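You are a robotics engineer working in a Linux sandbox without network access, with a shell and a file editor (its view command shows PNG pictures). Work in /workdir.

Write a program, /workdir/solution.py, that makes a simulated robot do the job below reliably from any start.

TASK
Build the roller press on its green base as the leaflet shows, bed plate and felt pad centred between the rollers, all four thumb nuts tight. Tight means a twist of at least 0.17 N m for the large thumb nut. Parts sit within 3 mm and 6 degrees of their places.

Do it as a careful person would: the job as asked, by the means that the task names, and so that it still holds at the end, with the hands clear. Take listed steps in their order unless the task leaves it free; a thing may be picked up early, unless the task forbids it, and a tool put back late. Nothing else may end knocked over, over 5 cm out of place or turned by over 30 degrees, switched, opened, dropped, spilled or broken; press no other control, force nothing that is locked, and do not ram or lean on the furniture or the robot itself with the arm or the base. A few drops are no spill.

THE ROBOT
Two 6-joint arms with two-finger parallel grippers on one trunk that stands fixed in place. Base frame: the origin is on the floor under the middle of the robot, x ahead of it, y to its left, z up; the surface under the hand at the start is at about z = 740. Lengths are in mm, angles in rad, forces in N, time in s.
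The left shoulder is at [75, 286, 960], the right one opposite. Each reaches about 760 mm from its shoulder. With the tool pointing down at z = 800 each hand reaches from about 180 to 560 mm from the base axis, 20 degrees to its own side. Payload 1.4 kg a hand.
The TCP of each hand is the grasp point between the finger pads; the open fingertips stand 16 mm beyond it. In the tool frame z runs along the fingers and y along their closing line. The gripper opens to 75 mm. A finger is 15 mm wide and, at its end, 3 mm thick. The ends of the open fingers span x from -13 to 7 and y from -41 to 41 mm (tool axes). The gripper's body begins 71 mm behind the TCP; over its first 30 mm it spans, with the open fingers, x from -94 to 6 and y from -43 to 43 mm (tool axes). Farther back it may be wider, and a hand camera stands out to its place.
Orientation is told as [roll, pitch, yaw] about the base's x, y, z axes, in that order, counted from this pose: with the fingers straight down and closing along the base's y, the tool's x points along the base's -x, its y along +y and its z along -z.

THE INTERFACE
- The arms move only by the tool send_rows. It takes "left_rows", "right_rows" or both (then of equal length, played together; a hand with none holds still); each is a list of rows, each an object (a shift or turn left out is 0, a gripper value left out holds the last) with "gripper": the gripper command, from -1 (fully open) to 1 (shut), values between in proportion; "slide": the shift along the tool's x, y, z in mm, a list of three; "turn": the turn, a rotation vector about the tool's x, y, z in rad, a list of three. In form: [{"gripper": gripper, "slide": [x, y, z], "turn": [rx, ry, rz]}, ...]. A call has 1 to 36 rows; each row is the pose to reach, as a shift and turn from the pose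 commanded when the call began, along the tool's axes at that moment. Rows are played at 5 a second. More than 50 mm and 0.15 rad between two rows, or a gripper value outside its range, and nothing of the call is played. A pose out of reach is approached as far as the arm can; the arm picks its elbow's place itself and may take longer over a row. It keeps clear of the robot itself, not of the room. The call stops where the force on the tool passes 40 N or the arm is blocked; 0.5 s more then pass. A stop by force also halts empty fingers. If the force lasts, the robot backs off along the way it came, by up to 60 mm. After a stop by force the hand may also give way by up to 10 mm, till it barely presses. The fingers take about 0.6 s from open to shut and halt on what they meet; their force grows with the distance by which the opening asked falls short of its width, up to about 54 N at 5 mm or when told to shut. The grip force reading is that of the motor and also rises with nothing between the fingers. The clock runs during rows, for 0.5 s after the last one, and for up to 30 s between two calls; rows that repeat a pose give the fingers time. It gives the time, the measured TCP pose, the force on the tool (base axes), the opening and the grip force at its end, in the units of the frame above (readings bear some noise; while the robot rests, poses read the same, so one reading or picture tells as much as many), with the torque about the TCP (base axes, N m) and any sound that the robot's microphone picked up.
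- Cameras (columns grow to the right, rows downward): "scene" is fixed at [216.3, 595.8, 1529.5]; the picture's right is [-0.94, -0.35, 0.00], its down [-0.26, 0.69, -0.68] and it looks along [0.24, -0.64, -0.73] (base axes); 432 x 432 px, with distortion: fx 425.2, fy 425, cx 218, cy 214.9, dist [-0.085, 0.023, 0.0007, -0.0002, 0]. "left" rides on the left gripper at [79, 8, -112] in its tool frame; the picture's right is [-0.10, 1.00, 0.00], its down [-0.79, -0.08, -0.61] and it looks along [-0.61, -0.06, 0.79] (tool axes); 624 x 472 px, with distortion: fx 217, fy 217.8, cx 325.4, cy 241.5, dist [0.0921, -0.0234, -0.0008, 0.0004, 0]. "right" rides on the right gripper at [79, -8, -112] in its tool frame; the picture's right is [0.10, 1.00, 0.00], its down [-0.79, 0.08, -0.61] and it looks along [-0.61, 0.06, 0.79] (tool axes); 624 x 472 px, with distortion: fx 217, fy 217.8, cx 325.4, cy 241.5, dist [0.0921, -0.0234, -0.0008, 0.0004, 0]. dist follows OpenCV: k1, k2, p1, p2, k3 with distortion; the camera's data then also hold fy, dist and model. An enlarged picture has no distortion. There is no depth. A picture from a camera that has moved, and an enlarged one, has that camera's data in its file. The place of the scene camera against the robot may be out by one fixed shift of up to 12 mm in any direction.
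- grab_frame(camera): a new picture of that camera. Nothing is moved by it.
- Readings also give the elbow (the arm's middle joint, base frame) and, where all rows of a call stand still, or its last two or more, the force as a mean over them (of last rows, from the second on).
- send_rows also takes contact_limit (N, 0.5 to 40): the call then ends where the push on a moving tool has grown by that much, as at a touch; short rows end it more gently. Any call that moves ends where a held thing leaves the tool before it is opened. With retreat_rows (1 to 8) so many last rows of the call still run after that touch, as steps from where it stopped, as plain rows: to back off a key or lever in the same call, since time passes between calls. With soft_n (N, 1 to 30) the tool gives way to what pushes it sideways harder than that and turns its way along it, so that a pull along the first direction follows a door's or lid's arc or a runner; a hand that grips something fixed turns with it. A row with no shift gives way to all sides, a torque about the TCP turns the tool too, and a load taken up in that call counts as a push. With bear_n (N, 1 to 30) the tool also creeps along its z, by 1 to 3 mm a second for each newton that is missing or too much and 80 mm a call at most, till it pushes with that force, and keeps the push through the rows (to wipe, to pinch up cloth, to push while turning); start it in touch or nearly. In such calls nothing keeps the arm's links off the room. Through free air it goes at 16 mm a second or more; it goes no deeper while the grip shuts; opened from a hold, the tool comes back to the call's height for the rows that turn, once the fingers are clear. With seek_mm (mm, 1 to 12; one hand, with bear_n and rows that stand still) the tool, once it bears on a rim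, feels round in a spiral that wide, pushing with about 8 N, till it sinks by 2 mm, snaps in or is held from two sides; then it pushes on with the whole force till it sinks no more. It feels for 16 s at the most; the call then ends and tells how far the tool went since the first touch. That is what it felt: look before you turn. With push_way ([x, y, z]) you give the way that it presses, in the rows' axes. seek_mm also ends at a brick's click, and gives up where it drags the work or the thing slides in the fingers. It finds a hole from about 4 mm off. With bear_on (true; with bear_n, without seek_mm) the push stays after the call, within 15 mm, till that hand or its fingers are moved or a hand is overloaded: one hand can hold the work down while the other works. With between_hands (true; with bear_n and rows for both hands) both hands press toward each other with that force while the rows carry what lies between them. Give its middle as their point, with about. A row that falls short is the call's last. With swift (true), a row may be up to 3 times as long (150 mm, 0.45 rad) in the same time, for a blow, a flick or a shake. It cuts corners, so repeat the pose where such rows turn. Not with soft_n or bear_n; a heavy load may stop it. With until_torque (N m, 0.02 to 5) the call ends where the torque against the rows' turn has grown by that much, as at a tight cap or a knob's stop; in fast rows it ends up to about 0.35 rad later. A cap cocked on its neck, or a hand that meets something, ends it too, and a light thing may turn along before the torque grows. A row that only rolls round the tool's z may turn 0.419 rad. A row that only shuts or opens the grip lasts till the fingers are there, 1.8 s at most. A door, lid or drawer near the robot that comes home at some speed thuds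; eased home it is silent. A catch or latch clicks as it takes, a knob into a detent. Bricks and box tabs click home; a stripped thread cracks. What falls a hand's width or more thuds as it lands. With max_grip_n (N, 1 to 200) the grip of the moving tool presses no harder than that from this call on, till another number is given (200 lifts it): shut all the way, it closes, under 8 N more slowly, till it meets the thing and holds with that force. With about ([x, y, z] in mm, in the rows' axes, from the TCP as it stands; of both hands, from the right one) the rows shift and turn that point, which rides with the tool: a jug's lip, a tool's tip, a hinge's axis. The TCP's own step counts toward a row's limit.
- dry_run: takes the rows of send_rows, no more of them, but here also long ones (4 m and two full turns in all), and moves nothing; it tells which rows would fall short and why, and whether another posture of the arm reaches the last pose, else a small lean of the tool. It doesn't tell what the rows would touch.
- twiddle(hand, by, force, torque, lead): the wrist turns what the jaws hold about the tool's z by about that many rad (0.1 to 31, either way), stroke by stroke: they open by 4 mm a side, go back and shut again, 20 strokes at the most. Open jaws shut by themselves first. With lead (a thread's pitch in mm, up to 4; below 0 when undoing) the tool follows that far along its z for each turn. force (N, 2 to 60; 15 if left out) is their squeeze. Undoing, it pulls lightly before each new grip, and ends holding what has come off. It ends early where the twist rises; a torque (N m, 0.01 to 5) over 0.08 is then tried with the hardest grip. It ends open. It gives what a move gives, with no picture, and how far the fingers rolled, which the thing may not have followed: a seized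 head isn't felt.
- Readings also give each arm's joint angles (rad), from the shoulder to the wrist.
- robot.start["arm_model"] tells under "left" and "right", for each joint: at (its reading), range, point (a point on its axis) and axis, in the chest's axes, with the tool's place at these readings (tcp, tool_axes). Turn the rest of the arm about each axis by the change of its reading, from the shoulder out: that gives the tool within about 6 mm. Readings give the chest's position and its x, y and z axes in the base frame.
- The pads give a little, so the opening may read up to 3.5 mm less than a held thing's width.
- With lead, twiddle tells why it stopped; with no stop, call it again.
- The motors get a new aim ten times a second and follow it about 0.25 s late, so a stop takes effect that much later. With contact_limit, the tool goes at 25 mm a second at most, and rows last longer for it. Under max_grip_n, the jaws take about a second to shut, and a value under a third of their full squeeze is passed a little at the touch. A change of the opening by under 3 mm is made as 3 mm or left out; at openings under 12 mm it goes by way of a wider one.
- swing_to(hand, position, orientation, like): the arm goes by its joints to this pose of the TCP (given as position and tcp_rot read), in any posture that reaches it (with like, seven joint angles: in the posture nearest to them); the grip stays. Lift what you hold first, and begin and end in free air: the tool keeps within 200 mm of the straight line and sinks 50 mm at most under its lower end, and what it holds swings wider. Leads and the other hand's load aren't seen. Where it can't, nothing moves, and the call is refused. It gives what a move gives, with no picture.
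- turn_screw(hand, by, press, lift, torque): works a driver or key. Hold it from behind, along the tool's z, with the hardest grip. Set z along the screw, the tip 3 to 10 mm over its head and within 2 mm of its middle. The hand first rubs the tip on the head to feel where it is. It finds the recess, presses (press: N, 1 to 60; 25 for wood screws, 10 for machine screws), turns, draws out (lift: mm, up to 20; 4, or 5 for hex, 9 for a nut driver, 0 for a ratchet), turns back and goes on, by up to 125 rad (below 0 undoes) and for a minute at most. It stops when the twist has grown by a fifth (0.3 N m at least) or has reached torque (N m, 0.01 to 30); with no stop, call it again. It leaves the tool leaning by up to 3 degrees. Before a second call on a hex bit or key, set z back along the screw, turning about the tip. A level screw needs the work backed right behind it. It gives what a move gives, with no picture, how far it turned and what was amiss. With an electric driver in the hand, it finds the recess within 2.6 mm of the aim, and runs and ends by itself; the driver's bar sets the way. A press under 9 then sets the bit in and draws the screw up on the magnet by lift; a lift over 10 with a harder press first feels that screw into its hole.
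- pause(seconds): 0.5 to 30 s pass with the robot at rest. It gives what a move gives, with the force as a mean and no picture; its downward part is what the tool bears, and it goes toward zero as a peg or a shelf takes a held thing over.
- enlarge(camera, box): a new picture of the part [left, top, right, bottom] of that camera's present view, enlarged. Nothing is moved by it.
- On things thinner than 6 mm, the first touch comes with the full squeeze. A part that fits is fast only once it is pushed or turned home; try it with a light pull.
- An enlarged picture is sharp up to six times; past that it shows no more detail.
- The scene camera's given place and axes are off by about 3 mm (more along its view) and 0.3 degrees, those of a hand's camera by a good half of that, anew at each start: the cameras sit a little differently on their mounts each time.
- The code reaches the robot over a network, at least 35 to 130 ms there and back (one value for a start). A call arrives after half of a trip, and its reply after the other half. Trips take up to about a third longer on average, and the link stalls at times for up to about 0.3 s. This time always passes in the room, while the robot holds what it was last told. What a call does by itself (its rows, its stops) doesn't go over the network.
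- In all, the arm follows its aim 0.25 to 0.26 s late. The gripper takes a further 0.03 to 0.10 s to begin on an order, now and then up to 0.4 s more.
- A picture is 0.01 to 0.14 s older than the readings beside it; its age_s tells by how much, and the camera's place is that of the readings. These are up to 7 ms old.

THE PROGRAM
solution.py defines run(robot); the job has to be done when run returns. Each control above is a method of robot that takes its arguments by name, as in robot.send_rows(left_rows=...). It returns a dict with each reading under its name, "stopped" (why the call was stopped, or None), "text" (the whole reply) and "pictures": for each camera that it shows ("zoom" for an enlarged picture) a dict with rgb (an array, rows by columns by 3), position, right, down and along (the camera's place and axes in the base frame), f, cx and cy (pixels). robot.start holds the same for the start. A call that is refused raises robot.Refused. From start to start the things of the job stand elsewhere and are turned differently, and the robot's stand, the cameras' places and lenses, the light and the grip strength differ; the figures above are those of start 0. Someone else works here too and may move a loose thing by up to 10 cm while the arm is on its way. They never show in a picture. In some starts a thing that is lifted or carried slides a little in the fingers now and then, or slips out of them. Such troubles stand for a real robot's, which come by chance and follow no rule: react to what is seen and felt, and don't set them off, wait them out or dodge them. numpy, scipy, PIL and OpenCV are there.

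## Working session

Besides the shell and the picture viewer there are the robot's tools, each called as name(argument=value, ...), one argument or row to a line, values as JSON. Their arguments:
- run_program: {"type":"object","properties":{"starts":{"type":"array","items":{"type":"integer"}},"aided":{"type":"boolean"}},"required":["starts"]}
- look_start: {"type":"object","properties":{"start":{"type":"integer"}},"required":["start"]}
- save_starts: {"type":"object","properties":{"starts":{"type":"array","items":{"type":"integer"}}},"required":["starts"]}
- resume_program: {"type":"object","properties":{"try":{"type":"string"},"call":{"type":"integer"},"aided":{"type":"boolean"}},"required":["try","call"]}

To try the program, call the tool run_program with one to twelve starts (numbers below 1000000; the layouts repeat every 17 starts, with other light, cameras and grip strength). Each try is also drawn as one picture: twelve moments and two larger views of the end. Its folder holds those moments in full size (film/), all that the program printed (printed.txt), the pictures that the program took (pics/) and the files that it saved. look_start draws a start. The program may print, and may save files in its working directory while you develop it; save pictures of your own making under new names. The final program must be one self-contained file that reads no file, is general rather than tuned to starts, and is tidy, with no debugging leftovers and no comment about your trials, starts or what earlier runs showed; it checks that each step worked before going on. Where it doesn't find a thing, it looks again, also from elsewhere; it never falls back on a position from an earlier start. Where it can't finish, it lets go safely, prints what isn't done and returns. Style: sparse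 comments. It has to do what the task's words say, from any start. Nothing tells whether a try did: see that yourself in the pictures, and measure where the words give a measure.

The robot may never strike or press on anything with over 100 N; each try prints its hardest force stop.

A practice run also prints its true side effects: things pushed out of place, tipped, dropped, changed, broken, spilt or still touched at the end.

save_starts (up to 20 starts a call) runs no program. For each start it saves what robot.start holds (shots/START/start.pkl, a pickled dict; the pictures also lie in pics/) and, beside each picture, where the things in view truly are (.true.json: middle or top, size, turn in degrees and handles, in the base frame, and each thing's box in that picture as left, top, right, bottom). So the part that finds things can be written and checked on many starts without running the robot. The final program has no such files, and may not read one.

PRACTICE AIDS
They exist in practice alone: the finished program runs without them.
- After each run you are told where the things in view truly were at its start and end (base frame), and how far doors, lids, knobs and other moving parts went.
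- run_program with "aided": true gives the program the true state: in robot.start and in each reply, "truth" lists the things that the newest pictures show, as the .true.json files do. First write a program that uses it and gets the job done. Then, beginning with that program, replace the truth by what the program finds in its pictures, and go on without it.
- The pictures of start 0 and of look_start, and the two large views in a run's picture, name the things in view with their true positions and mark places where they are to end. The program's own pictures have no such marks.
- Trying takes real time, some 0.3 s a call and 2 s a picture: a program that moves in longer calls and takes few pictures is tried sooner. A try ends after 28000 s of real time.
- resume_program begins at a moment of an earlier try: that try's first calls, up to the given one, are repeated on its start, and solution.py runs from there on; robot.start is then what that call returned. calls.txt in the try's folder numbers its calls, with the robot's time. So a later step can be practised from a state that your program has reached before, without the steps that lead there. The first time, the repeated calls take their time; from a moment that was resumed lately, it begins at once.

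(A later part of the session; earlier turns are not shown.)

```bash
cd /workdir; cat src/h_builder.py | sed -n 340,680p
```

```text
                arm = self.look_at(carry(part.pose, kind.corners), 240) or arm
            B, view = self.sight_base(arm)
            place = self.measure(arm, part, view, B)
            if place is not None and norm((place - meant)[:3, 3]) < (25 if kind in (PLATE, FELT) else 3):
                self.built[part] = seat
                return
        if place is None:
            self.bench.things.remove(part)
            self.lose(part)
        else:
            part.pose = self.base.pose @ place
        raise Trouble(f'the {kind.name} is not in its place')

    def centre(self):
        """Measures the plate and the felt from above and shifts them till both lie in the middle."""
        sheets = [t for t in self.built if t.kind in (PLATE, FELT)]
        for attempt in range(6):
            arm = self.look_at(carry(self.base.pose, BED), 270)
            if arm is None:
                raise Trouble('no sight of the plate')
            B, view = self.sight_base(arm)
            for part in sheets[::-1]:
                place = self.measure(arm, part, view, B)
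                if place is None:
                    raise Trouble(f'the {part.kind.name} is not to be made out')
                part.pose = self.base.pose @ place
                note('  sheet', place[:3, 3], np.sin(heading(place)))
                check(self, arm, part, 'centre')
            astray = [t for t in sheets if norm((t.pose - self.base.pose)[:2, 3]) > 1.7 + 0.15 * attempt
                      or abs(np.sin(heading(t.pose) - heading(self.base.pose))) > 0.07]
            if not astray:
                return
            self.adjust(astray[0])
        raise Trouble('the plate and the felt are not centred')

    def adjust(self, part):
        """Shifts a sheet that lies on the press to the middle, by what was measured."""
        kind, top = part.kind, STUD_TOP + 15 - self.built[part][Z, 3]
        start = Stop(self.arms, self.bench, part, part.pose, np.linspace(0, top, 5))
        cost, moves = cheapest(start, [start], [], kind.risks)
        note(' adjust', cost, describe(moves))
        if not moves:
            raise Trouble(f'no way to shift the {kind.name}')
        arm, _, choice = moves[0][:3]
        opening, width = start.openings[choice], start.widths[choice]
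        place, G = (inv(self.base.pose) @ T for T in (part.pose, start.tools[choice]))
        seat = shift(0, 0, place[Z, 3]) @ turn(Z, PI * (place[X, X] < 0))
        if kind is FELT:
            G = raised(G, place[Z, 3] - kind.half[Z] - carry(G, hand_points(width))[:, Z].min())
        self.travel(arm, arm.solve(raised(self.base.pose @ G, top)), opening)
        B, tip = self.sight_base(arm)[0], np.array([0, 0, 12.])
        arm.glide(arm.solve(raised(B @ G, np.linspace(top, 0, 6))), step=16)
        for _ in range(4):
            arm.align(B @ G, tip, [1.5, 1, .6, .03, .03, .02], heading(B), 5)
            arm.grip(0, max_grip_n=kind.squeeze)
            note('   gripped', arm.width, *np.split(to_vector(inv(B @ G) @ arm.tool()), 2))
            if -3 < arm.width - width < 0.8:
                held = inv(G) @ place
                held[[X, Z], 3] = (inv(arm.tool()) @ B @ place)[[X, Z], 3]
                arm.load = kind.mass
                T = raised(B @ seat @ inv(held), 1.5)
                arm.line(T)
                arm.align(T, held[:3, 3], np.r_[SLOP[kind], 1, .02, .02, .02], heading(B))
                note('   moved', *np.split(to_vector(inv(B @ seat) @ arm.tool() @ held), 2))
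                break
            G = raised(G, 1.7 * np.sign(arm.width - width))
            arm.grip(opening)
        arm.load, part.pose = 0., self.base.pose @ seat
        arm.grip(opening)
        arm.glide(arm.solve(raised(arm.tool(), np.linspace(0, top, 6)[1:])), step=16)

    def convey(self, parts, goals):
        """Takes one of these parts the cheapest way to one of its goals. Gives the last move, which is still to be ended."""
        kind = parts[0].kind
        for relayed in (False, True):
            cost, moves, part = min((plan(self.arms, self.bench, t, goals(t), relayed) + (t,) for t in parts), key=lambda p: p[0])
            if cost < GOOD.get(kind, 6):
                break
        note(' plan', cost, part.pose[:3, 3], describe(moves))
        if not moves:
            self.fetch(parts)
            raise Trouble(f'the {kind.name} lay awkwardly')
        for arm, start, taking, stop, leaving in moves:
            part.pose = part.pose @ kind.twins[start.twins[taking]]
            self.pick(arm, part, *start.pinch(taking))
            if stop is moves[-1][3]:
                return arm, part, stop, leaving
            self.put(arm, part, stop, leaving)

    def fetch(self, parts):
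        """Gets one of these parts out of an awkward place, or else a thing beside it out of the way."""
        part = parts[RNG.integers(len(parts))]
        arm = self.look_at(carry(part.pose, part.kind.corners), 120 + 100 * (1 + (part.kind in PROPPED)))
        if arm and self.refit(arm, part) > 4:
            return
        beside = [t for t in self.loose() if t.kind not in PROPPED and t not in parts and t.gap(part.kind, part.pose, 3) < 40]
        for group in (beside, parts) if part.kind in PROPPED else (parts, beside):
            cost, arm, pinch, thing = min((odd_grasp(self.arms, self.bench, t) + (t,) for t in group),
                                          key=lambda g: g[0], default=(NEVER, None, None, None))
            if arm:
                note(' fetch', thing.kind.name, cost, arm.name, pinch[1:], np.degrees(np.arccos(-(thing.pose @ pinch[0])[Z, Z])))
                self.pick(arm, thing, *pinch)
                return self.lay_down(arm)
        self.drag(part)

    def drag(self, part):
        """Presses on a part that can't be taken and draws it nearer."""
        arm, T, way = drag_way(self.arms, self.bench, part)
        if arm:
            note(' drag', arm.name, way, T[:3, 3], np.degrees(np.arccos(-T[Z, Z])), arm.solve(T))
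            self.travel(arm, arm.solve(raised(T, 25)), 30)
            T = inv(part.pose) @ T
            self.refit(arm, part)
            T = part.pose @ T
            arm.grip(0)
            arm.line(raised(T, 5), step=12)
            arm.align(raised(T, 4), FINGER[0, 0] * AXES[Z], [1.5, 1.5, 2, .05, .05, .05], tries=5)
            arm.load = -0.2 - part.kind.mass
            arm.line(T, step=12)
            note('   pressed', (arm.tool() - T)[:3, 3], arm.get('wrist_force'))
            arm.line(shift(*way) @ T, T, step=10)
            note('   dragged', (arm.tool() - shift(*way) @ T)[:3, 3], arm.get('wrist_force'))
            arm.load = 0.
            arm.line(raised(arm.tool(), 30), step=20)
        self.take_off(part)
        part.pose = shift(*way) @ part.pose if arm else part.pose
        self.lose(part)

    def loose(self):
        return [t for t in self.bench.parts() if t is not self.base and t not in self.built]

    def deliver(self, kind, seat):
        """Takes a loose part of this kind to a seat."""
        if self.bench.clutter or all(t.kind is not kind for t in self.loose()):
            self.survey()
        loose = [t for t in self.loose() if t.kind is kind]
        if not loose:
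            raise Trouble(f'no {kind.name} is to be found')
        arm, part, stop, choice = self.convey(loose, lambda t: seat_stops(self.arms, self.bench, t, self.base.pose, seat))
        self.mount(arm, part, stop, choice, seat)
        self.verify(arm, part, seat)

    def tighten(self, nut):
        """Runs a nut down stroke by stroke and pulls it tight."""
        nut.pose = self.base.pose @ self.built[nut]
        arm, tools = strokes(self.arms, self.bench, nut)
        if arm is None:
            raise Trouble('no room to turn a nut')
        self.turned.setdefault(nut, 0.)
        if nut in self.tight:
            tools = tools[max(0, len(tools) // 2 - 4):][:9]
        at, own = len(tools) // 2, inv(self.base.pose) @ tools
        self.travel(arm, arm.solve(raised(tools[at], 35)), 40)
        tools = self.sight_base(arm)[0] @ own
        note(' strokes', arm.name, STROKE_STEP * (len(tools) - 1), round(np.degrees(np.arccos(-tools[0, Z, Z]))))
        stopped, good, squeeze, trim, limit = nut in self.tight, 0, 40, 1., self.turned[nut] + 60
        arm.line(raised(tools[at], 5), step=12)
        while good < 2:
            if self.turned[nut] > limit:
                raise Trouble('a nut does not get tight')
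            way = raised(tools, 5 * max(0, 1 - self.turned[nut] / 35))
            arm.glide(arm.solve(raised(way[max(at - 1, 0)::-1], trim)), step=110, swift=True, hold=1)
            # Fingertips that rub on the bar would feign a tight nut.
            low = (way[0] - arm.tool())[Z, 3]
            trim = np.clip(trim + 0.6 * low, -4, 9)
            if abs(low) > (1.5 if stopped else 3):
                arm.align(way[0], PADS, [3, 3, 1, .06, .06, .2], tries=4)
            arm.grip(0, max_grip_n=squeeze if stopped else 40)
            if abs(arm.width - 22.5) > 2.5:
                raise Trouble('the fingers missed a nut')
            if stopped:
                arm.glide(arm.solve(way[1:5]), step=25, hold=3)
                at, twist = 4, arm.get('torque')[Z]
                stopped, good, squeeze = twist > 0.2, (good + 1) * (twist > 0.3), 200 if twist < 0.34 else squeeze
                note('    pull', low, (arm.tool() - tools[at])[:3, 3], arm.get('torque'), good, squeeze)
            else:
                arm.load = -0.25 * (self.turned[nut] < 3)
                stopped = arm.glide(arm.solve(way[1:]), step=90, swift=True, hold=1, until_torque=0.18)
                arm.load = 0.
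                at = np.abs(to_vector(inv(tools) @ arm.tool())[:, 3:]).sum(1).argmin()
                note('    stroke', self.turned[nut] + STROKE_STEP * max(at, 2), low, (arm.tool() - tools[at])[:3, 3], arm.get('torque'))
            self.turned[nut] += STROKE_STEP * max(at, 2)
            arm.grip(40)
        arm.line(raised(arm.tool(), 40), step=16)
        check(self, arm, nut, 'tight')
        self.tight.add(nut)

    def draw_near(self):
        """Slides the base nearer with both hands, if it stands far off."""
        goal = site(self.arms, self.bench, self.base)
        note(' site', goal is not None and (goal - self.base.pose)[:2, 3])
        if goal is None:
            return
        reserved = sweeping(self.base, goal)
        for part in in_the_way(self.bench, self.base, goal):
            self.put(*self.convey([part], lambda t: resting_stops(self.arms, self.bench, t, t.kind.rests[:1], reserved)))
        B, grips = self.base.pose, {arm: wall_grip(arm, self.bench, self.base, goal) for arm in self.arms}
        if any(G is None for G in grips.values()):
            return
        for arm, G in grips.items():
            (self.drive if arm.side < 0 else self.travel)(arm, arm.solve(raised(B @ G, 80)), 28)
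            T = self.sight_base(arm)[0] @ G
            arm.glide(arm.solve(raised(T, np.array([60, 40, 22]))), step=20)
            arm.align(raised(T, 22), [0, 0, 12.], [1.5, 1.5, 3, .03, .03, .03], tries=3)
            arm.line(T, step=12)
            arm.grip(0, max_grip_n=200)
            if abs(arm.width - 9.6) > 3:
                raise Trouble('the fingers missed the wall of the base')
            grips[arm] = inv(B) @ arm.tool()

        def lead(poses, load):
            aims = {}
            for arm, G in grips.items():
                arm.load, q = load, arm.solve(poses @ G)
                aims[arm] = (q + arm.droop(q) + LAG * np.tanh((q[-1] - arm.q) / 0.005))[np.r_[:len(q), -1, -1]]
            perform(aims)
            return between(*(arm.tool() @ inv(G) for arm, G in grips.items()), 0.5)

        now = lead(raised(B, np.linspace(0, 5, 4)), 0.9)
        now = lead(raised(between(B, goal, np.linspace(0, 1, 22)), 5), 0.9)
        self.move_base(now)
        lead(raised(self.base.pose, np.zeros(2)), 0.)
        perform({arm: [arm.ease()] * 3 for arm in grips}, 28, 1)
        for arm in grips:
            arm.line(raised(arm.tool(), 80), step=20)
        self.drive(arm, arm.parked())
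        arm = self.look_at(carry(self.base.pose, BASE_CORNERS), 300)
        self.move_base(self.sight_base(arm)[0])
        note(' slid', (self.base.pose - B)[:2, 3])

    def free_hands(self):
        """Gets the hands clear and empty."""
        for arm in self.arms:
            if arm.held and not arm.pinch:
                self.lose(Thing(arm.held.kind, arm.tool() @ arm.held.pose))
                arm.held = None
            if not arm.held:
                arm.load = 0.
                arm.grip(max(arm.width + 6, 16))
            T = arm.tool()
            rise = BOARD + STUD_TOP + 50 - carry(T, hand_points(arm.width))[:, Z].min()
            if rise > 5:
                arm.glide(arm.solve(raised(T, np.linspace(0, rise, 8)[1:])), step=20)
            arm.unsure = True
        for arm in self.arms:
            if arm.held:
                self.lay_down(arm)

    def recover(self):
        """Frees the hands after a trouble, and finds what has gone astray."""
        self.free_hands()
        if self.base_lost:
            self.find_base()
        if self.last_seen:
            places, self.last_seen = self.last_seen, []
            self.search(places, expected=True)

    def lay_down(self, arm):
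        """Puts the held part on a free spot, on the side that is now lowest."""
        kind, now = arm.held.kind, arm.tool() @ arm.held.pose
        ups = (np.array(kind.rests)[:, None] @ kind.twins)[..., Z, :3].reshape(-1, 3)
        up = now[:3, :3] @ ups[(ups @ now[Z, :3]).argmax()]
        now = to_pose(np.r_[0, 0, 0, np.cross(up, AXES[Z]) * np.arccos(min(up[Z], 1)) / max(norm(up[:2]), 1e-9)]) @ now
        low = min((carry(now, kind.cloud[:, :3])[:, Z] - kind.cloud[:, 3]).min(),
                  carry(now @ inv(arm.held.pose), hand_points(arm.width + 12))[:, Z].min() - 1)
        spots = free_spots(self.bench, arm.held, self.bench.things) or [np.array([380, 250 * arm.side, BOARD])]
        P = np.array([shift(*(spot + [0, 0, now[Z, 3] - low + 0.5])) @ turn(Z, yaw) @ frame(now[:3, :3])
                      for spot in spots for yaw in np.arange(12) * PI / 6])
        T = P @ inv(arm.held.pose)
        gaps = np.minimum(clearance(T, 75, self.bench.things), np.min([t.gap(kind, P, 3) for t in self.bench.things], 0))
        cost = sum(strain(arm, U) + cramp(arm, U) for U in (T, raised(T, HOVER)))
        T = T[(cost + np.maximum(20 - gaps, 0)).argmin()]
        self.travel(arm, arm.solve(raised(T, HOVER)))
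        self.set_down(arm, Thing(kind, now), T, min(arm.width + 12, 75))

    def persist(self, step, *arguments, tries=10):
        """Does a step, and again after a trouble."""
        for attempt in range(tries):
            note('STEP', step.__name__, getattr(arguments[0], 'name', '') if arguments else '', max(a.reply['clock'] for a in self.arms))
            try:
                if attempt:
                    self.recover()
                return step(*arguments)
            except (Trouble, self.robot.Refused) as trouble:
                note(' TROUBLE', trouble)
                if attempt == tries - 1:
                    raise Trouble(trouble) from None

    def prepare(self):
        for arm in self.arms:
            arm.swing(arm.parked())
        self.bench.clutter = 90
        for step in (self.find_base, self.calibrate, self.survey):
            self.persist(step, tries=3)

    def build(self):
        if not self.built:
            try:
                self.persist(self.draw_near, tries=4)
            except Trouble:
                self.recover()
        flip = turn(Z, PI * (self.base.pose[X, Y] < 0))
        for kind, seat in STEPS[len(self.built):]:
            self.persist(self.deliver, kind, flip @ seat)
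            if kind in (PLATE, FELT, PLAIN):
                self.persist(self.centre, tries=4)
            if kind is NUT:
                self.persist(self.tighten, list(self.built)[-1], tries=4)
        for nut in list(self.built)[-4:]:
            self.persist(self.tighten, nut, tries=4)
        self.persist(self.centre, tries=4)

    def withdraw(self):
        self.free_hands()
        for arm in self.arms:
            self.drive(arm, arm.parked())

    def report(self, trouble):
        left = [kind.name for kind, _ in STEPS[len(self.built):]]
        print(f'Stopped: {trouble}. Not mounted: {", ".join(left) or "nothing"}. Nuts not tight: {4 - len(self.tight)}.')


def run(robot):
    builder = Builder(robot)
    try:
        builder.prepare()
        builder.build()
        print('The press is built.')
    except (Trouble, robot.Refused) as trouble:
        builder.report(trouble)
    for _ in range(3):
        with suppress(Trouble, robot.Refused):
            return builder.withdraw()
```

```bash
cd /workdir; cat src/f_planner.py
```

```text
# ---------------------------------------------------------------- planning

NEVER, HOVER, RELAY, STROKE_STEP = 1e6, 45., 4., PI / 24
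GOOD = {PLATE: 8, FELT: 9, RED: 8}


def strain(arm, T):
    """What it costs to work at these tool poses: for a stretched arm, joints near their ends and lean."""
    q = arm.solve(T, sag=False)
    free = slack(q)
    return np.where(free > 0.08, 12 * np.maximum(1.2 - q[..., 2], 0) ** 2 + 5 * np.maximum(0.25 - free, 0)
                    + 1.5 * (1 + T[..., Z, Z]), NEVER)


def cramp(arm, T, width=75):
    """What it costs to come near the robot's own body."""
    q = arm.solve(T, sag=False)
    room = arm.room(q, width)
    return np.where((room > 6) & (slack(q) > 0.05), np.maximum(20 - room, 0) ** 2 / 50, NEVER)


def slant(T, point):
    """What it costs that the hand's camera sees a point from the side, which blurs its distance."""
    sight = carry(T, [79, 0, -112]) - point
    return np.minimum(1.5 * (sight[..., :2] ** 2).sum(-1) / np.maximum(sight[..., Z], 1) ** 2, 3)


def rises(kind, seat):
    """Heights above its seat that a part passes on its way down over the studs."""
    return np.linspace(0, STUD_TOP + 8 - seat[Z, 3] + kind.half[Z], 5)


def pads(T):
    return carry(T, PADS)


def pinch_cost(gap):
    return np.where(gap > 1.5, np.maximum(8 - gap, 0) ** 2 / 12, NEVER)


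class Stop:
    """A pose in which a part is taken or left, with the cost for each arm, twin of the part and grasp.
    With skews, the fingers may also close askew and so turn the part their way."""

    def __init__(self, arms, bench, part, pose, heights=(0, HOVER), drop=None, extra=0., skews=(0.,)):
        self.arms, self.bench, self.part, self.pose, self.drop = arms, bench, part, pose, drop
        self.heights, kind = np.union1d(heights, [8]), part.kind
        R = pose @ kind.twins
        self.twins, self.grasps = np.tile(np.nonzero(R[:, Z, :3] @ kind.grasps[:, :3, Z].T < -0.45), len(skews))
        self.skews = np.repeat(skews, len(self.twins) // len(skews))
        self.tools = R[self.twins] @ kind.grasps[self.grasps]
        self.tools = spun(self.tools, self.skews, pads(self.tools))
        self.widths = kind.widths[self.grasps]
        self.costs = np.array([np.maximum(strain(arm, self.tools), strain(arm, raised(self.tools, heights[-1]))) for arm in arms])
        self.costs += extra + (self.skews != 0) + 0.15 * self.widths * np.abs(self.skews)
        self.costs += slant(self.tools, pose[:3, 3]) * (0.3 if drop is None else 1) + NEVER * (self.widths > 60) * (drop is not None)
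        for width in np.unique(kind.widths):
            some = (self.costs.min(0) < NEVER) & (self.widths == width)
            self.costs[:, some] += pinch_cost(bench.headroom(self.tools[some], width + 6))
        self.openings = np.zeros(len(self.tools))

    def best(self):
        table = np.full((len(self.arms), len(self.part.kind.grasps)), NEVER)
        for row, cost in zip(table, self.costs):
            np.minimum.at(row, self.grasps, cost)
        return table.ravel()

    def pinch(self, choice):
        """The grasp in the part's frame, with its width, the opening and the turn that the fingers give the part."""
        kind = self.part.kind
        return kind.grasps[self.grasps[choice]], self.widths[choice], self.openings[choice], self.skews[choice] * AXES[Z]

    def choose(self, a, grasp):
        return np.where(self.grasps == grasp, self.costs[a], 2 * NEVER).argmin()

    def check(self, rest):
        """Adds what a close look shows to the choices that promise most, given what the rest of the way costs."""
        total = (self.costs + rest.reshape(len(self.arms), -1)[:, self.grasps]).min(0) + NEVER * (self.openings > 0)
        batch, kind = np.argsort(total)[:min(40, np.sum(total < total.min() + 2))], self.part.kind
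        others, own = [t for t in self.bench.things if t is not self.part], [Thing(kind, self.pose)]
        for width, skew in set(zip(self.widths[batch], self.skews[batch])):
            some = batch[(self.widths[batch] == width) & (self.skews[batch] == skew)]
            T = lifted(self.tools[some], self.heights) if self.drop is None else shift(0, 0, self.heights)[:, None] @ self.tools[some]

            def gap(opening, things):
                return clearance(T.reshape(-1, 4, 4), opening, things, 8).reshape(T.shape[:2]).min(0)

            if self.drop is None:
                openings = np.minimum(width + np.array([24, 11]) + 30 * abs(skew), 75)
                costs = np.array([risk + pinch_cost(gap(w, others))
                                  + NEVER * ((gap(w, own) < 1) | (self.bench.headroom(T[0], w) < 6.5))
                                  for w, risk in zip(openings, (0, 0.7))])
            else:
                openings, shut = np.minimum(width + np.array([14, 6]), 75), gap(width, others)
                costs = np.array([risk + pinch_cost(np.minimum(gap(w, others) + 2, shut)) for w, risk in zip(openings, (0, 0.3))])
            if skew:
                U = spun(self.pose, skew, pads(T[0]))
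                costs += NEVER * (np.min([t.gap(kind, U, 3) for t in others], 0) < 3)
                costs += NEVER * (self.bench.sunk(kind, U) > max(self.bench.sunk(kind, self.pose), 0) + 2)
            self.openings[some] = openings[costs.argmin(0)]
            for cost, arm in zip(self.costs, self.arms):
                cost[some] += costs.min(0) + cramp(arm, T, openings[0]).max(0)


def cheapest(start, goals, relays, risks):
    """The cheapest chain of up to four moves, each as (arm, stop, choice, next stop, choice), and its cost."""
    stops, first = [start] + goals + relays, 1 + len(goals)
    table, risks = np.array([s.best() for s in stops]), np.tile(risks, len(start.arms))
    while True:
        togo, levels = np.r_[NEVER, np.zeros(len(goals)), np.full(len(relays), NEVER)], []
        for _ in range(4 if relays else 1):
            leave = table + togo[:, None]
            total = table + leave.min(0) + risks
            levels.append((total.argmin(1), leave.argmin(0), leave.min(0)))
            togo = np.r_[NEVER, np.zeros(len(goals)), total.min(1)[first:] + RELAY]
        cost, at, moves, sure = total[0].min(), 0, [], True
        if cost >= NEVER:
            return NEVER, []
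        for choice, target, onward in levels[::-1]:
            a, grasp = divmod(choice[at], len(start.part.kind.grasps))
            move, to = [start.arms[a]], target[choice[at]]
            for k, rest in ((at, onward + risks), (to, table[at] + risks)):
                move += [stops[k], stops[k].choose(a, grasp)]
                if not stops[k].openings[move[-1]]:
                    stops[k].check(rest)
                    table[k], sure = stops[k].best(), False
            moves.append(move)
            at = to
            if at < first:
                break
        if sure:
            return cost, moves


def free_spots(bench, part, things, count=14):
    """Places on the board with the most room round them, spread over the arms' common reach."""
    P = np.array([(x, y, BOARD + 5) for x in range(250, 520, 15) for y in range(-360, 361, 15)], float)
    room = np.min([bench.inward(P) + 25] + [t.kind.shape.distance(carry(inv(t.pose), P)) for t in things], 0)
    worth = np.where(room > min(part.kind.radius, 45) + 14, np.minimum(room, part.kind.radius + 45) - 0.05 * np.abs(P[:, Y])
                     - 0.05 * np.abs(P[:, X] - 370), -NEVER)
    spots = []
    while len(spots) < count and worth.max() > -NEVER:
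        spots.append(P[worth.argmax()] - [0, 0, 5])
        worth[norm(P[:, :2] - spots[-1][:2], axis=1) < 55] = -NEVER
    return spots


def resting_stops(arms, bench, part, rests, reserved=()):
    kind, stops, things = part.kind, [], [t for t in bench.things if t is not part] + list(reserved)
    for spot, rest in itertools.product(free_spots(bench, part, things), rests):
        for yaw in np.arange(6) * PI / 6 if kind not in (SPACER, NUT) else [0]:
            pose = shift(*spot) @ turn(Z, yaw) @ rest
            gap = min(t.gap(kind, pose, 3) for t in things)
            if gap > 12 and bench.inward(carry(pose, kind.corners)).min() > 6:
                stops.append(Stop(arms, bench, part, pose, extra=1.0 * (rest[Z, 3] > 22)))
    return stops


def seat_stops(arms, bench, part, base, seat):
    kind = part.kind
    return [Stop(arms, bench, part, raised(base @ seat, drop), rises(kind, raised(seat, drop)), drop, 0.25 * drop * (kind is not NUT))
            for drop in ((THREAD,) if kind is NUT else (0, 3, 6, 10))]


def plan(arms, bench, part, goals, relayed):
    """Moves that bring a part to one of the goals, straight or by way of other places."""
    kind, relays, skews = part.kind, [], [0.]
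    if relayed:
        rests = kind.rests[:1] if part.pose[Z, Z] > 0.9 or kind not in (BLACK, BRASS, RED) else kind.rests
        relays = resting_stops(arms, bench, part, rests)
        skews = [0.] + [s * a for s in (1, -1) for a in {PLATE: (.15, .26), FELT: (.15, .26)}.get(kind, (.25, .5))
                        if kind not in (SPACER, NUT, DRIVE, PLAIN)]
    return cheapest(Stop(arms, bench, part, part.pose, skews=skews), goals, relays, kind.risks)


def twisted(T, twist, point):
    """Poses turned by rotation vectors about points."""
    p = np.moveaxis(point, -1, 0)
    return shift(*p) @ to_pose(np.concatenate([0 * twist, twist], -1)) @ shift(*-p) @ T


def odd_grasp(arms, bench, part):
    """The best of many chance grasps, for a part that lies too awkwardly for the usual ones: cost, arm and pinch.
    The fingers may close askew or aslant, and so turn the part their way."""
    kind, n, best = part.kind, 20000, (NEVER, None, None)
    others, sunk = [t for t in bench.things if t is not part], max(bench.sunk(kind, part.pose), 0)
    for (closing, half, spots, _, risk), skew in itertools.product(kind.faces, (0, -.2, .2, -.4, .4, -.6, .6, -.8, .8, -1, 1)):
        width, plane = 2 * np.abs(closing[:3, Y]) @ half, 1 - np.abs(closing[:3, Y])
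        opening = min(width / np.cos(skew) + 11 + 24 * abs(np.tan(skew)), 75)
        if abs(skew) * width > 14 or skew and kind not in (BLACK, BRASS, RED, PLATE, FELT):
            continue
        tips = (spots[RNG.integers(len(spots), size=n)] + RNG.uniform(-1, 1, (n, 3)) * np.minimum(half + 9, 24)) * plane
        G = shift(*tips.T) @ closing @ turn(Y, RNG.uniform(-PI, PI, n)) @ shift(0, 0, -FINGER[0, 0])
        twins = kind.twins[RNG.integers(len(kind.twins), size=n)]
        keep = (part.pose @ twins @ G)[:, Z, Z] < -0.45
        G, twins = G[keep], twins[keep]
        T = part.pose @ twins @ G
        tilt = (RNG.uniform(-7, 7, len(T)) / opening - T[:, Z, Y]) * (RNG.uniform(size=len(T)) < 0.7)
        tilt = np.clip(tilt, -6 / width, 6 / width)
        poor, count = kind.insecurity(inv(part.pose @ twins) @ raised(T, 1 + np.abs(tilt) * width / 2), half)
        cost = risk + 1.5 * poor + NEVER * (count < 4) + 0.15 * width * (abs(skew) + np.abs(tilt)) + (skew != 0)
        twists = turn(Z, skew) @ to_pose(np.c_[0 * T[:, 0, :3], tilt[:, None] * unit(np.cross(T[:, :3, Y], AXES[Z]))])
        twists = to_vector(twists)[:, 3:]
        T = twisted(T, twists, pads(T))
        strains = np.array([np.maximum(strain(arm, T), strain(arm, lifted(T, HOVER))) for arm in arms])
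        points = np.vstack([hand_points(opening), hand_points(width)[:32]])
        H = carry(T, points)
        room = (H[..., Z] - bench.ground(H) - np.clip(-0.06 * points[:, Z], 0, 3)).min(1)
        cost += strains.min(0) + np.where(room > -0.5, 0.4 * np.maximum(2.5 - room, 0) ** 2, NEVER)
        for i in np.argsort(cost)[:300]:
            if cost[i] < best[0]:
                arm, path = arms[strains[:, i].argmin()], lifted(T[i], np.array([0, 8, HOVER]))
                turned = spun(part.pose, skew * np.array([0.5, 1]), pads(T[i]))
                gap = clearance(path, opening, [part], 8).min()
                if gap > 1 and bench.sunk(kind, turned).max() < sunk + 2 and (
                        not skew or min(t.gap(kind, turned, 3).min() for t in others) > 2):
                    total = (cost[i] + cramp(arm, path, opening).max() + 0.3 * max(4 - gap, 0)
                             + pinch_cost(clearance(path, opening, others, 8).min()))
                    best = min(best, (total, arm, (twins[i] @ G[i], width, opening, twists[i])), key=lambda b: b[0])
    return best


def drag_way(arms, bench, part):
    """The best of many chance ways to drag a part nearer under the shut fingers: arm, first tool pose and shift."""
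    kind, R, n, best = part.kind, part.pose[:3, :3], 3000, (NEVER, None, None, None)
    others, sunk = [t for t in bench.things if t is not part], max(bench.sunk(kind, part.pose), 0)
    for arm, length, way in itertools.product(arms, (60, 100, 140), turn(Z, np.arange(72) * PI / 36)[:, :3, X]):
        moved, out = shift(*np.outer(np.linspace(10, length, 8), way).T) @ part.pose, (part.pose - arm.foot)[:2, 3]
        far = norm(out + length * way[:2])
        if (far > norm(out) - 10 or 0.3 * far > best[0] or bench.sunk(kind, moved).max() > sunk + 2
                or min(t.gap(kind, moved, 3).min() for t in others) < 4):
            continue
        lead = np.maximum(kind.half - 20, 0)
        spot = carry(part.pose, np.clip(14 * way @ R, -lead, lead)) + AXES[Z] / (np.abs(R[Z]) / kind.half).max()
        T = (turn(Z, np.arctan2(out[Y], out[X]) + RNG.normal(0, 0.4, n)) @ turn(Y, -RNG.uniform(0, 1.1, n))
             @ turn(Z, RNG.uniform(-2.2, 2.2, n)) @ DOWN)
        tips = carry(T, hand_points(0)[:8])
        lowest = tips[..., 2:] < tips[..., 2:].min(1, keepdims=True) + 1.5
        T = shift(*(spot - (tips * lowest).sum(1) / lowest.sum(1)).T) @ T
        paths = np.array([raised(T, 25), T, shift(*length / 2 * way) @ T, shift(*length * way) @ T])
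        cost = strain(arm, paths).max(0) + pinch_cost(bench.headroom(paths, 0).min(0) - 5) + 0.3 * far
        for i in np.argsort(cost)[:20]:
            if cost[i] < best[0] and clearance(raised(T[i:i + 1], 4), 0, [part], 8).min() > 1.5:
                total = cost[i] + cramp(arm, paths[:, i], 0).max() + pinch_cost(clearance(paths[:, i], 0, others, 8).min())
                best = min(best, (total, arm, T[i], length * way), key=lambda b: b[0])
    return best[1:]


def sweeping(base, goal):
    """The base at some places on its way to a goal."""
    return [Thing(BASE, B) for B in between(base.pose, goal, np.array([.25, .5, .75, 1]))]


def in_the_way(bench, base, goal):
    ghosts = sweeping(base, goal)
    return [t for t in bench.things if t is not base
            and min(g.gap(t.kind, t.pose, 4) for g in ghosts) < min(14, base.gap(t.kind, t.pose, 4) - 1)]


def site(arms, bench, base):
    """Where the base is best to work on, of the places that both hands can bring it to; None if it may stay."""
    def reach(B):
        studs = carry(B, [(x, y, 0) for x, y in STUDS])
        far = np.array([norm(studs[:, :2] - arm.foot[:2, 3], axis=1) for arm in arms])
        return max(far.min(0).max(), 475) + 0.4 * max(far.max(), 550) + 0.05 * norm((B - base.pose)[:2, 3])

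    best, least = None, reach(base.pose) - 10
    for goal in sorted((shift(x, y) @ base.pose for x in range(0, -151, -10) for y in range(-60, 61, 15)), key=reach):
        if reach(goal) < least and bench.inward(carry(goal, BASE.corners)).min() > 0:
            cost = reach(goal) + sum({NUT: 12, RED: 20, BLACK: 20, BRASS: 20, SPACER: 20}.get(t.kind, NEVER) for t in in_the_way(bench, base, goal))
            if cost < least and all(wall_grip(arm, bench, base, goal) is not None for arm in arms):
                best, least = goal, cost
    return best


def wall_grip(arm, bench, base, goal):
    """How an arm takes the base's wall on its side, in the base's frame."""
    side, near = arm.side * np.sign(base.pose[Y, X]), -np.sign(base.pose[X, Y])
    G = np.array([shift(72 * side, y * near, 45) @ turn(Z, yaw) @ turn(Y, pitch) @ DOWN @ shift(0, 0, -12)
                  for y in (0, 8, 16) for yaw in (PI / 2, -PI / 2) for pitch in np.radians(np.arange(-54, 55, 6))])
    cost = sum(strain(arm, raised(B @ G, h)) for B in (base.pose, goal) for h in (0, 80)) + 0.1 * np.abs(G[:, Y, 3])
    cost += pinch_cost(np.min([bench.clearance(raised(base.pose @ G, h), 28) for h in (0, 20, 50)], 0))
    cost += NEVER * ~arm.allows(arm.solve(goal @ G))
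    return G[cost.argmin()] if cost.min() < 30 else None


def strokes(arms, bench, nut):
    """The widest swing round a nut that an arm can make: the arm and its tool poses, clockwise."""
    angles, best = np.arange(0, 4 * PI, STROKE_STEP), (0., None, None)
    others = [t for t in bench.things if t is not nut]
    for arm, tilt in itertools.product(arms, np.radians([0, 8, 16, 24, 32, 40])):
        G = shift(0, 0, -1.5 + 5 * np.sin(tilt)) @ turn(Y, -tilt) @ DOWN @ shift(5 * np.tan(tilt), 0, -FINGER[0, 0])
        T = shift(*nut.pose[:3, 3]) @ turn(Z, -angles) @ G
        q = arm.solve(T)
        ok = arm.allows(q, 0.1) & (q[:, 2] > 0.75)
        ok[ok] = (clearance(T[ok], 40, others, 8) > 2) & arm.allows(arm.solve(raised(T[ok], 35)))
        runs = np.split(np.arange(len(T)), np.flatnonzero(~(ok[1:] & ok[:-1]) | (np.abs(np.diff(q, axis=0)).max(1) > 0.5)) + 1)
        run = max(runs, key=len)
        run = run[max(0, len(run) - 28) // 2:][:28]
        worth = (angles[run[-1]] - angles[run[0]]) * (1 - 0.6 * tilt) * min(1, q[run, 2].min())
        if worth > best[0]:
            best = worth, arm, T[run]
    return best[1:]
```

```bash
cd /workdir; cat src/d_models.py
```

```text
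# ---------------------------------------------------------------- the press and the hand

TABLE, BOARD = 740., 749.
PLATE_TOP, STUD_TOP = 14., 118.4
STUDS = [(x, y) for y in (42, -42) for x in (26, -26)]


def base_shape():
    shape = Shape().slab([-105, -58, 0], [105, 58, PLATE_TOP], 2.8)
    for x in (72, -72):
        shape.box([x - 4.8, -34.6, PLATE_TOP], [x + 4.8, 34.6, 54.25])
        for y in (29.3, -34.6):
            shape.box([x - 4.8, y, 54.25], [x + 4.8, y + 5.3, 60.15])
    for x, y in STUDS:
        shape.rod(Z, [x, y, 0], PLATE_TOP, STUD_TOP - 1, 3.85, (True, False)).ring(Z, [x, y, STUD_TOP], 2.9)
    return shape


def block(length, width, height):
    half = np.array([length, width, height]) / 2
    return Shape().box(-half, half)


def bar_shape(height, notch, hole):
    top, floor = height / 2, height / 2 - notch
    half = [(36, -top), (36, top)] + [(7, top), (5.5, top - 1.5), (5.5, floor + 2.5), (3, floor)] * (notch > 0)
    side, shape = half + [(-x, z) for x, z in half[::-1]], Shape()
    for (x, z), (u, w) in zip(side, side[1:] + side[:1]):
        shape.lines += [(np.array(p, float), np.array(q, float)) for p, q in
                        (((x, 7, z), (u, 7, w)), ((x, -7, z), (u, -7, w)), ((x, -7, z), (x, 7, z)))]
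    shape.boxes = [(np.array([a, -7., -top]), np.array([b, 7., c])) for a, b, c in
                   ((-36, 36, floor), (-36, -7, top), (7, 36, top), (-36, -5.5, top - 1.5), (5.5, 36, top - 1.5))
                   [:5 if notch else 1]]
    for x, z in itertools.product((26, -26), (top, -top)):
        shape.ring(Z, [x, 0, z], hole)
    return shape


def sleeve_shape(radius, height, hole):
    top = height / 2
    return Shape().rod(Z, [0, 0, 0], -top, top, radius).ring(Z, [0, 0, top], hole).ring(Z, [0, 0, -top], hole)


def roller_shape(*steps):
    shape = Shape().rod(X, [0, 0, 0], -32.8, 32.8, 15)
    for a, b, r in steps:
        shape.rod(X, [0, 0, 0], a, b, r, (r > 15, True)).rod(X, [0, 0, 0], -b, -a, r, (True, r > 15))
    return shape


# Cuts through a finger: z, x from and to, inner and outer face beyond half the opening.
FINGER = np.array([(15.5, -7, 6.3, 0, 2.8), (-12, -31, 6.6, 1.8, 7.5), (-38, -55, 7, 3.4, 18), (-55, -94, 7, 4.5, 24.5),
                   (-66, -94, 7, 4.5, 24.5)])
BODY = (Shape().box([-94, -43, -92], [7, 43, -65]).rod(Z, [-44, 0, 0], -275, -92, 34)
        .box([-20, -15, -130], [80, 15, -118]).box([70, -22, -138], [101, 22, -105]))
BODY_CORNERS = np.array([c for lo, hi in BODY.boxes for c in itertools.product(*zip(lo, hi))])


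def hand_shape(width):
    shape = Shape().box([-94, -43, -92], [6, 43, -65]).rod(Z, [-44, 0, 0], -170, -92, 29)
    for side in (1, -1):
        for pair in zip(FINGER, FINGER[1:]):
            shape.hull([(x, side * (width / 2 + y), z) for z, a, b, c, d in pair for x in (a, b) for y in (c, d)])
    return shape


FINGER_POINTS = np.array([(x, side * y, z) for z, a, b, c, d in np.vstack([np.linspace(*FINGER[:2], 5), FINGER[2:4]])
                          for x in (a, b) for y in (c + 1e-3, d) for side in (1, -1)])


PAD = np.array([(x, 0, z) for z in range(14, -2, -2) for x in np.arange(5, 0.87 * z - 20, -2)])
PADS = np.array([-2., 0, 10])


def hand_points(width):
    return np.vstack([FINGER_POINTS + np.sign(FINGER_POINTS) * [0, width / 2, 0], BODY_CORNERS])


def hand_gap(P, width):
    """The distance from points in the tool's frame to the hand."""
    x, y, z = P[..., X], np.abs(P[..., Y]) - width / 2, P[..., Z]
    back, front, inner, outer = (np.interp(-z, -FINGER[:, 0], c) for c in FINGER[:, 1:].T)
    g = np.stack([np.maximum(0.74 * (back - x), x - front), np.maximum(inner - y, 0.95 * (y - outer)),
                  np.maximum(z - FINGER[0, 0], FINGER[-1, 0] - z)], -1)
    return np.minimum(norm(np.maximum(g, 0), axis=-1) + np.minimum(g.max(-1), 0), BODY.distance(P))


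HAND_CORNERS = np.array([(x, y, z) for y in (-45, 45) for x, z in ((0, 16), (-94, -60), (100, -100), (-80, -170))])


# The least and most redness, yellowness and brightness of the materials.
GREEN, WOOD = [(-2, -1, -4), (-.33, 0, 0)], [(-.07, -.11, -2), (.1, .11, 1)]
DARK, STEEL = [(-.26, -.5, -5), (-.06, -.2, -.45)], [(-.22, -.4, -3), (-.05, -.17, 1)]
GOLD, CRIMSON, CREAM = [(-.2, .15, -4), (.4, 3, 1)], [(.22, -.4, -4), (2, .3, 1)], [(-.16, -.24, -3), (0, -.04, 1)]


def likeness(tints, colour):
    return np.clip(np.minimum(tints - colour[0], colour[1] - tints) / [.05, .06, .2] + 0.5, 0, 1).min(-1)


class Kind:
    """A sort of part. rests: how it may lie; faces: where the fingers may take it."""

    def __init__(self, name, colour, shape, mass=0., twins=(np.eye(4),), rests=(np.eye(4),), faces=(), squeeze=200):
        self.name, self.colour, self.shape, self.mass, self.squeeze = name, np.array(colour), shape, mass, squeeze
        self.cloud, self.twins, self.detail = shape.cloud(), np.array(twins), 2.2
        self.radius = (norm(self.cloud[:, :3], axis=1) + self.cloud[:, 3]).max()
        lo, hi = (self.cloud[:, :3] - self.cloud[:, 3:]).min(0), (self.cloud[:, :3] + self.cloud[:, 3:]).max(0)
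        self.corners, self.half = np.array(list(itertools.product(*zip(lo, hi)))), (hi - lo) / 2
        P = np.random.default_rng(0).uniform(lo, hi, (2000, 3))
        self.core = P[shape.distance(P) < -1.2][:40]
        self.rests = [shift(0, 0, np.abs(R[Z, :3]) @ self.half) @ R for R in rests]
        self.faces = [(closing, np.array(half, float), *rest) for closing, half, *rest in faces]
        if faces:
            self.grasps, self.widths, self.risks = (np.concatenate(c) for c in zip(*(self.pinches(*f) for f in self.faces if len(f[3]))))

    def insecurity(self, G, half):
        """How poorly the pads hold a face, for a row of tool poses, and the number of their points on it."""
        P = carry(G, PAD)
        on = (np.abs(P) <= half).all(-1)
        count = np.maximum(on.sum(1), 1e-3)
        middle = (P * on[..., None]).sum(1) / count[:, None]
        spread = (norm(P - middle[:, None], axis=2) * on).sum(1) / count + 1e-3
        return 12 / count + (0.1 + 0.5 * self.mass) * norm(middle, axis=1) / spread, count

    def pinches(self, closing, half, spots, depths, risk):
        """Tool poses round a face, with their widths and risks. closing turns the tool's y onto the face's normal."""
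        G, width = [], 2 * np.abs(closing[:3, Y]) @ half
        for R, spot, depth in itertools.product(closing @ turn(Y, np.radians(np.arange(0, 360, 10))), spots, depths):
            way = np.where(np.abs(R[:3, Z]) < 1e-6, 1e-9, R[:3, Z])
            entry = ((half + np.sign(way) * spot) / np.abs(way)).min()
            G.append(shift(*(spot + way * (depth - entry - FINGER[0, 0]))) @ R)
        risks, count = self.insecurity(np.array(G), half)
        C = carry(inv(G), self.cloud[:, :3])
        good = (count >= min(10, 3 * half.min())) & (BODY.distance(C).min(1) > 8) & ((hand_gap(C, width + 2) - self.cloud[:, 3]).min(1) > 0)
        return np.array(G)[good], np.full(good.sum(), width), risk + risks[good]


def along(axis, *places):
    return np.outer(places, AXES[axis])


def bar(name, colour, height, notch, hole, mass):
    half = (36, 7, height / 2)
    twins = [R @ S for R in HALF_TURN for S in (np.eye(4), turn(X, PI))[:1 if notch else 2]]
    faces = [(np.eye(4), half, along(X, -28, -18, -9, 0, 9, 18, 28), (7, 10, 14), 0),
             (turn(Z, PI / 2), half, along(Z, 0), (7, 10, 14), 3)]
    faces += [(turn(X, s * PI / 2), half, along(X, -22, 22), (8, 12), 0) for s in (1, -1)[:2 if notch else 1]]
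    rests = [np.eye(4), turn(X, PI / 2), turn(Y, PI / 2)] + [turn(X, PI)] * (notch > 0)
    return Kind(name, colour, bar_shape(height, notch, hole), mass, twins, rests, faces)


def round_twins(axis, count):
    return [R @ S for R in turn(axis, np.arange(count) * 2 * PI / count) for S in (np.eye(4), turn(Y, PI))]


def sleeve(name, colour, radius, height, hole, mass):
    faces = [(np.eye(4), (3, radius, height / 2), along(Z, 0, height / 2 - 6), (8, 12), 0),
             (turn(X, PI / 2), (0.8 * radius, 0.8 * radius, height / 2), along(Z, 0), (), 0)]
    return Kind(name, colour, sleeve_shape(radius, height, hole), mass, round_twins(Z, 24), [np.eye(4), turn(Y, PI / 2)], faces)


def roller(name, mass, *steps):
    faces = [(np.eye(4), (33, 15, 2.5), along(X, *range(-28, 29, 7)), (8, 11), 0)]
    return Kind(name, STEEL, roller_shape(*steps), mass, round_twins(X, 36), faces=faces)


def sheet(name, colour, size, mass, squeeze):
    spots = along(X, *np.arange(-56, 57, 7))
    return Kind(name, colour, block(*size), mass, HALF_TURN, squeeze=squeeze,
                faces=[(np.eye(4), np.array(size) / 2, spots, size[Z] + np.array([-4, -0.7, 1, 4]), 0)])


HALF_TURN = [np.eye(4), turn(Z, PI)]
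BASE = Kind('green press base', GREEN, base_shape(), 2.3, HALF_TURN)
BLACK = bar('black saddle', DARK, 32, 11, 4.35, 0.06)
BRASS = bar('brass saddle', GOLD, 20, 12.5, 4.35, 0.1)
RED = bar('red bar', CRIMSON, 10, 0, 4.6, 0.03)
SPACER = sleeve('white spacer', CREAM, 7.5, 24, 4.5, 0.01)
NUT = sleeve('large thumb nut', GOLD, 11.6, 14, 4.25, 0.04)
NUT.shape = Shape().rod(Z, [0, 0, 0], -4, 7, 11.6).ring(Z, [0, 0, 7], 4.25)
NUT.detail, NUT.twins = 1.6, NUT.twins[::2]
DRIVE = roller('drive roller', 0.4, (33, 52, 5), (52, 64, 21.6))
PLAIN = roller('plain steel roller', 0.35, (33, 49, 5))
PLATE = sheet('press bed plate', STEEL, (190, 56, 8), 0.3, 200)
FELT = sheet('hard felt pad', CREAM, (120, 54, 4), 0.01, 8)
KINDS = [BASE, BLACK, BRASS, RED, SPACER, NUT, DRIVE, PLAIN, PLATE, FELT]
PROPPED = {kind: Kind('stand', WOOD, block(*size)) for kind, size in
           ((DRIVE, (46, 46, 18)), (PLAIN, (46, 46, 18)), (PLATE, (170, 56, 8)), (FELT, (110, 54, 8)))}
THREAD = 7.

# The leaflet's steps: each part and its place on the base.
STEPS = ([(BLACK, shift(0, y, 30)) for y in (42, -42)] + [(DRIVE, shift(0, 0, 40) @ turn(Z, PI / 2))]
         + [(PLATE, shift(0, 0, 59)), (FELT, shift(0, 0, 65))] + [(SPACER, shift(x, y, 58)) for x, y in STUDS]
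         + [(BRASS, shift(0, y, 80)) for y in (42, -42)] + [(PLAIN, shift(0, 0, 82.5) @ turn(Z, PI / 2))]
         + [(RED, shift(0, y, 95)) for y in (42, -42)] + [(NUT, shift(x, y, 107)) for x, y in STUDS])


class Thing:
    def __init__(self, kind, pose, flat=True):
        self.kind, self.pose, self.flat = kind, pose, flat

    def gap(self, kind, T, skip=1):
        """How far a part stays from this thing, for a row of its poses."""
        P = carry(inv(self.pose) @ T, kind.cloud[::skip, :3])
        return (self.kind.shape.distance(P) - kind.cloud[::skip, 3]).min(-1)


class Bench:
    """What stands on the table. board: its outline as middle, heading and half sizes."""

    def __init__(self, things, board, half):
        self.things, self.board, self.half, self.clutter = things, board, half, 0

    def parts(self):
        """All things but the stands."""
        return [t for t in self.things if t.kind in KINDS]

    def add(self, part):
        """Lists a part that was found; it stands in for the stand that it lies on."""
        self.things = [t for t in self.things if t.kind is not PROPPED.get(part.kind) or norm((t.pose - part.pose)[:2, 3]) > 20]
        self.things.append(part)

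    def inward(self, P):
        return (self.half - np.abs(carry(inv(self.board), P)[..., :2])).min(-1)

    def ground(self, P):
        return np.where(self.inward(P) > -2, BOARD, TABLE) + self.clutter

    def sunk(self, kind, T):
        """How deep a part would lie in the ground."""
        P = carry(T, kind.cloud[:, :3])
        return (np.where(self.inward(P) > 3, BOARD, TABLE) + kind.cloud[:, 3] - P[..., Z]).max(-1)

    def headroom(self, T, width):
        """How far the hand stays above the ground; the fingertips may come nearer than the rest."""
        points = hand_points(width)
        H = carry(T, points)
        return (H[..., Z] - self.ground(H) + np.clip(0.2 * points[:, Z] + 3, 0, 6)).min(-1)

    def clearance(self, T, width, skip=()):
        return np.minimum(self.headroom(T, width), clearance(T, width, [t for t in self.things if t not in skip]))


def clearance(T, width, things, enough=30.):
    """How far the hand stays from the things, for a row of tool poses."""
    H, back, gap = carry(T, hand_points(width)), inv(T), np.full(len(T), float(enough))
    if things:
        apart = hand_gap(carry(back, [t.pose[:3, 3] for t in things]), width) - [t.kind.radius for t in things]
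    for k, thing in enumerate(things):
        near, cloud = np.flatnonzero(apart[:, k] < gap), thing.kind.cloud
        if len(near):
            P = carry(back[near] @ thing.pose, cloud[:, :3])
            i, j = np.nonzero(np.maximum(P[..., Z] - 16, np.abs(P[..., Y]) - 62) - cloud[:, 3] < enough)
            np.minimum.at(gap, near[i], hand_gap(P[i, j], width) - cloud[j, 3])
            P = carry(inv(thing.pose), H[near])
            i, j = np.nonzero(((P > thing.kind.corners[0] - enough) & (P < thing.kind.corners[-1] + enough)).all(-1))
            np.minimum.at(gap, near[i], thing.kind.shape.distance(P[i, j]))
    return gap
```

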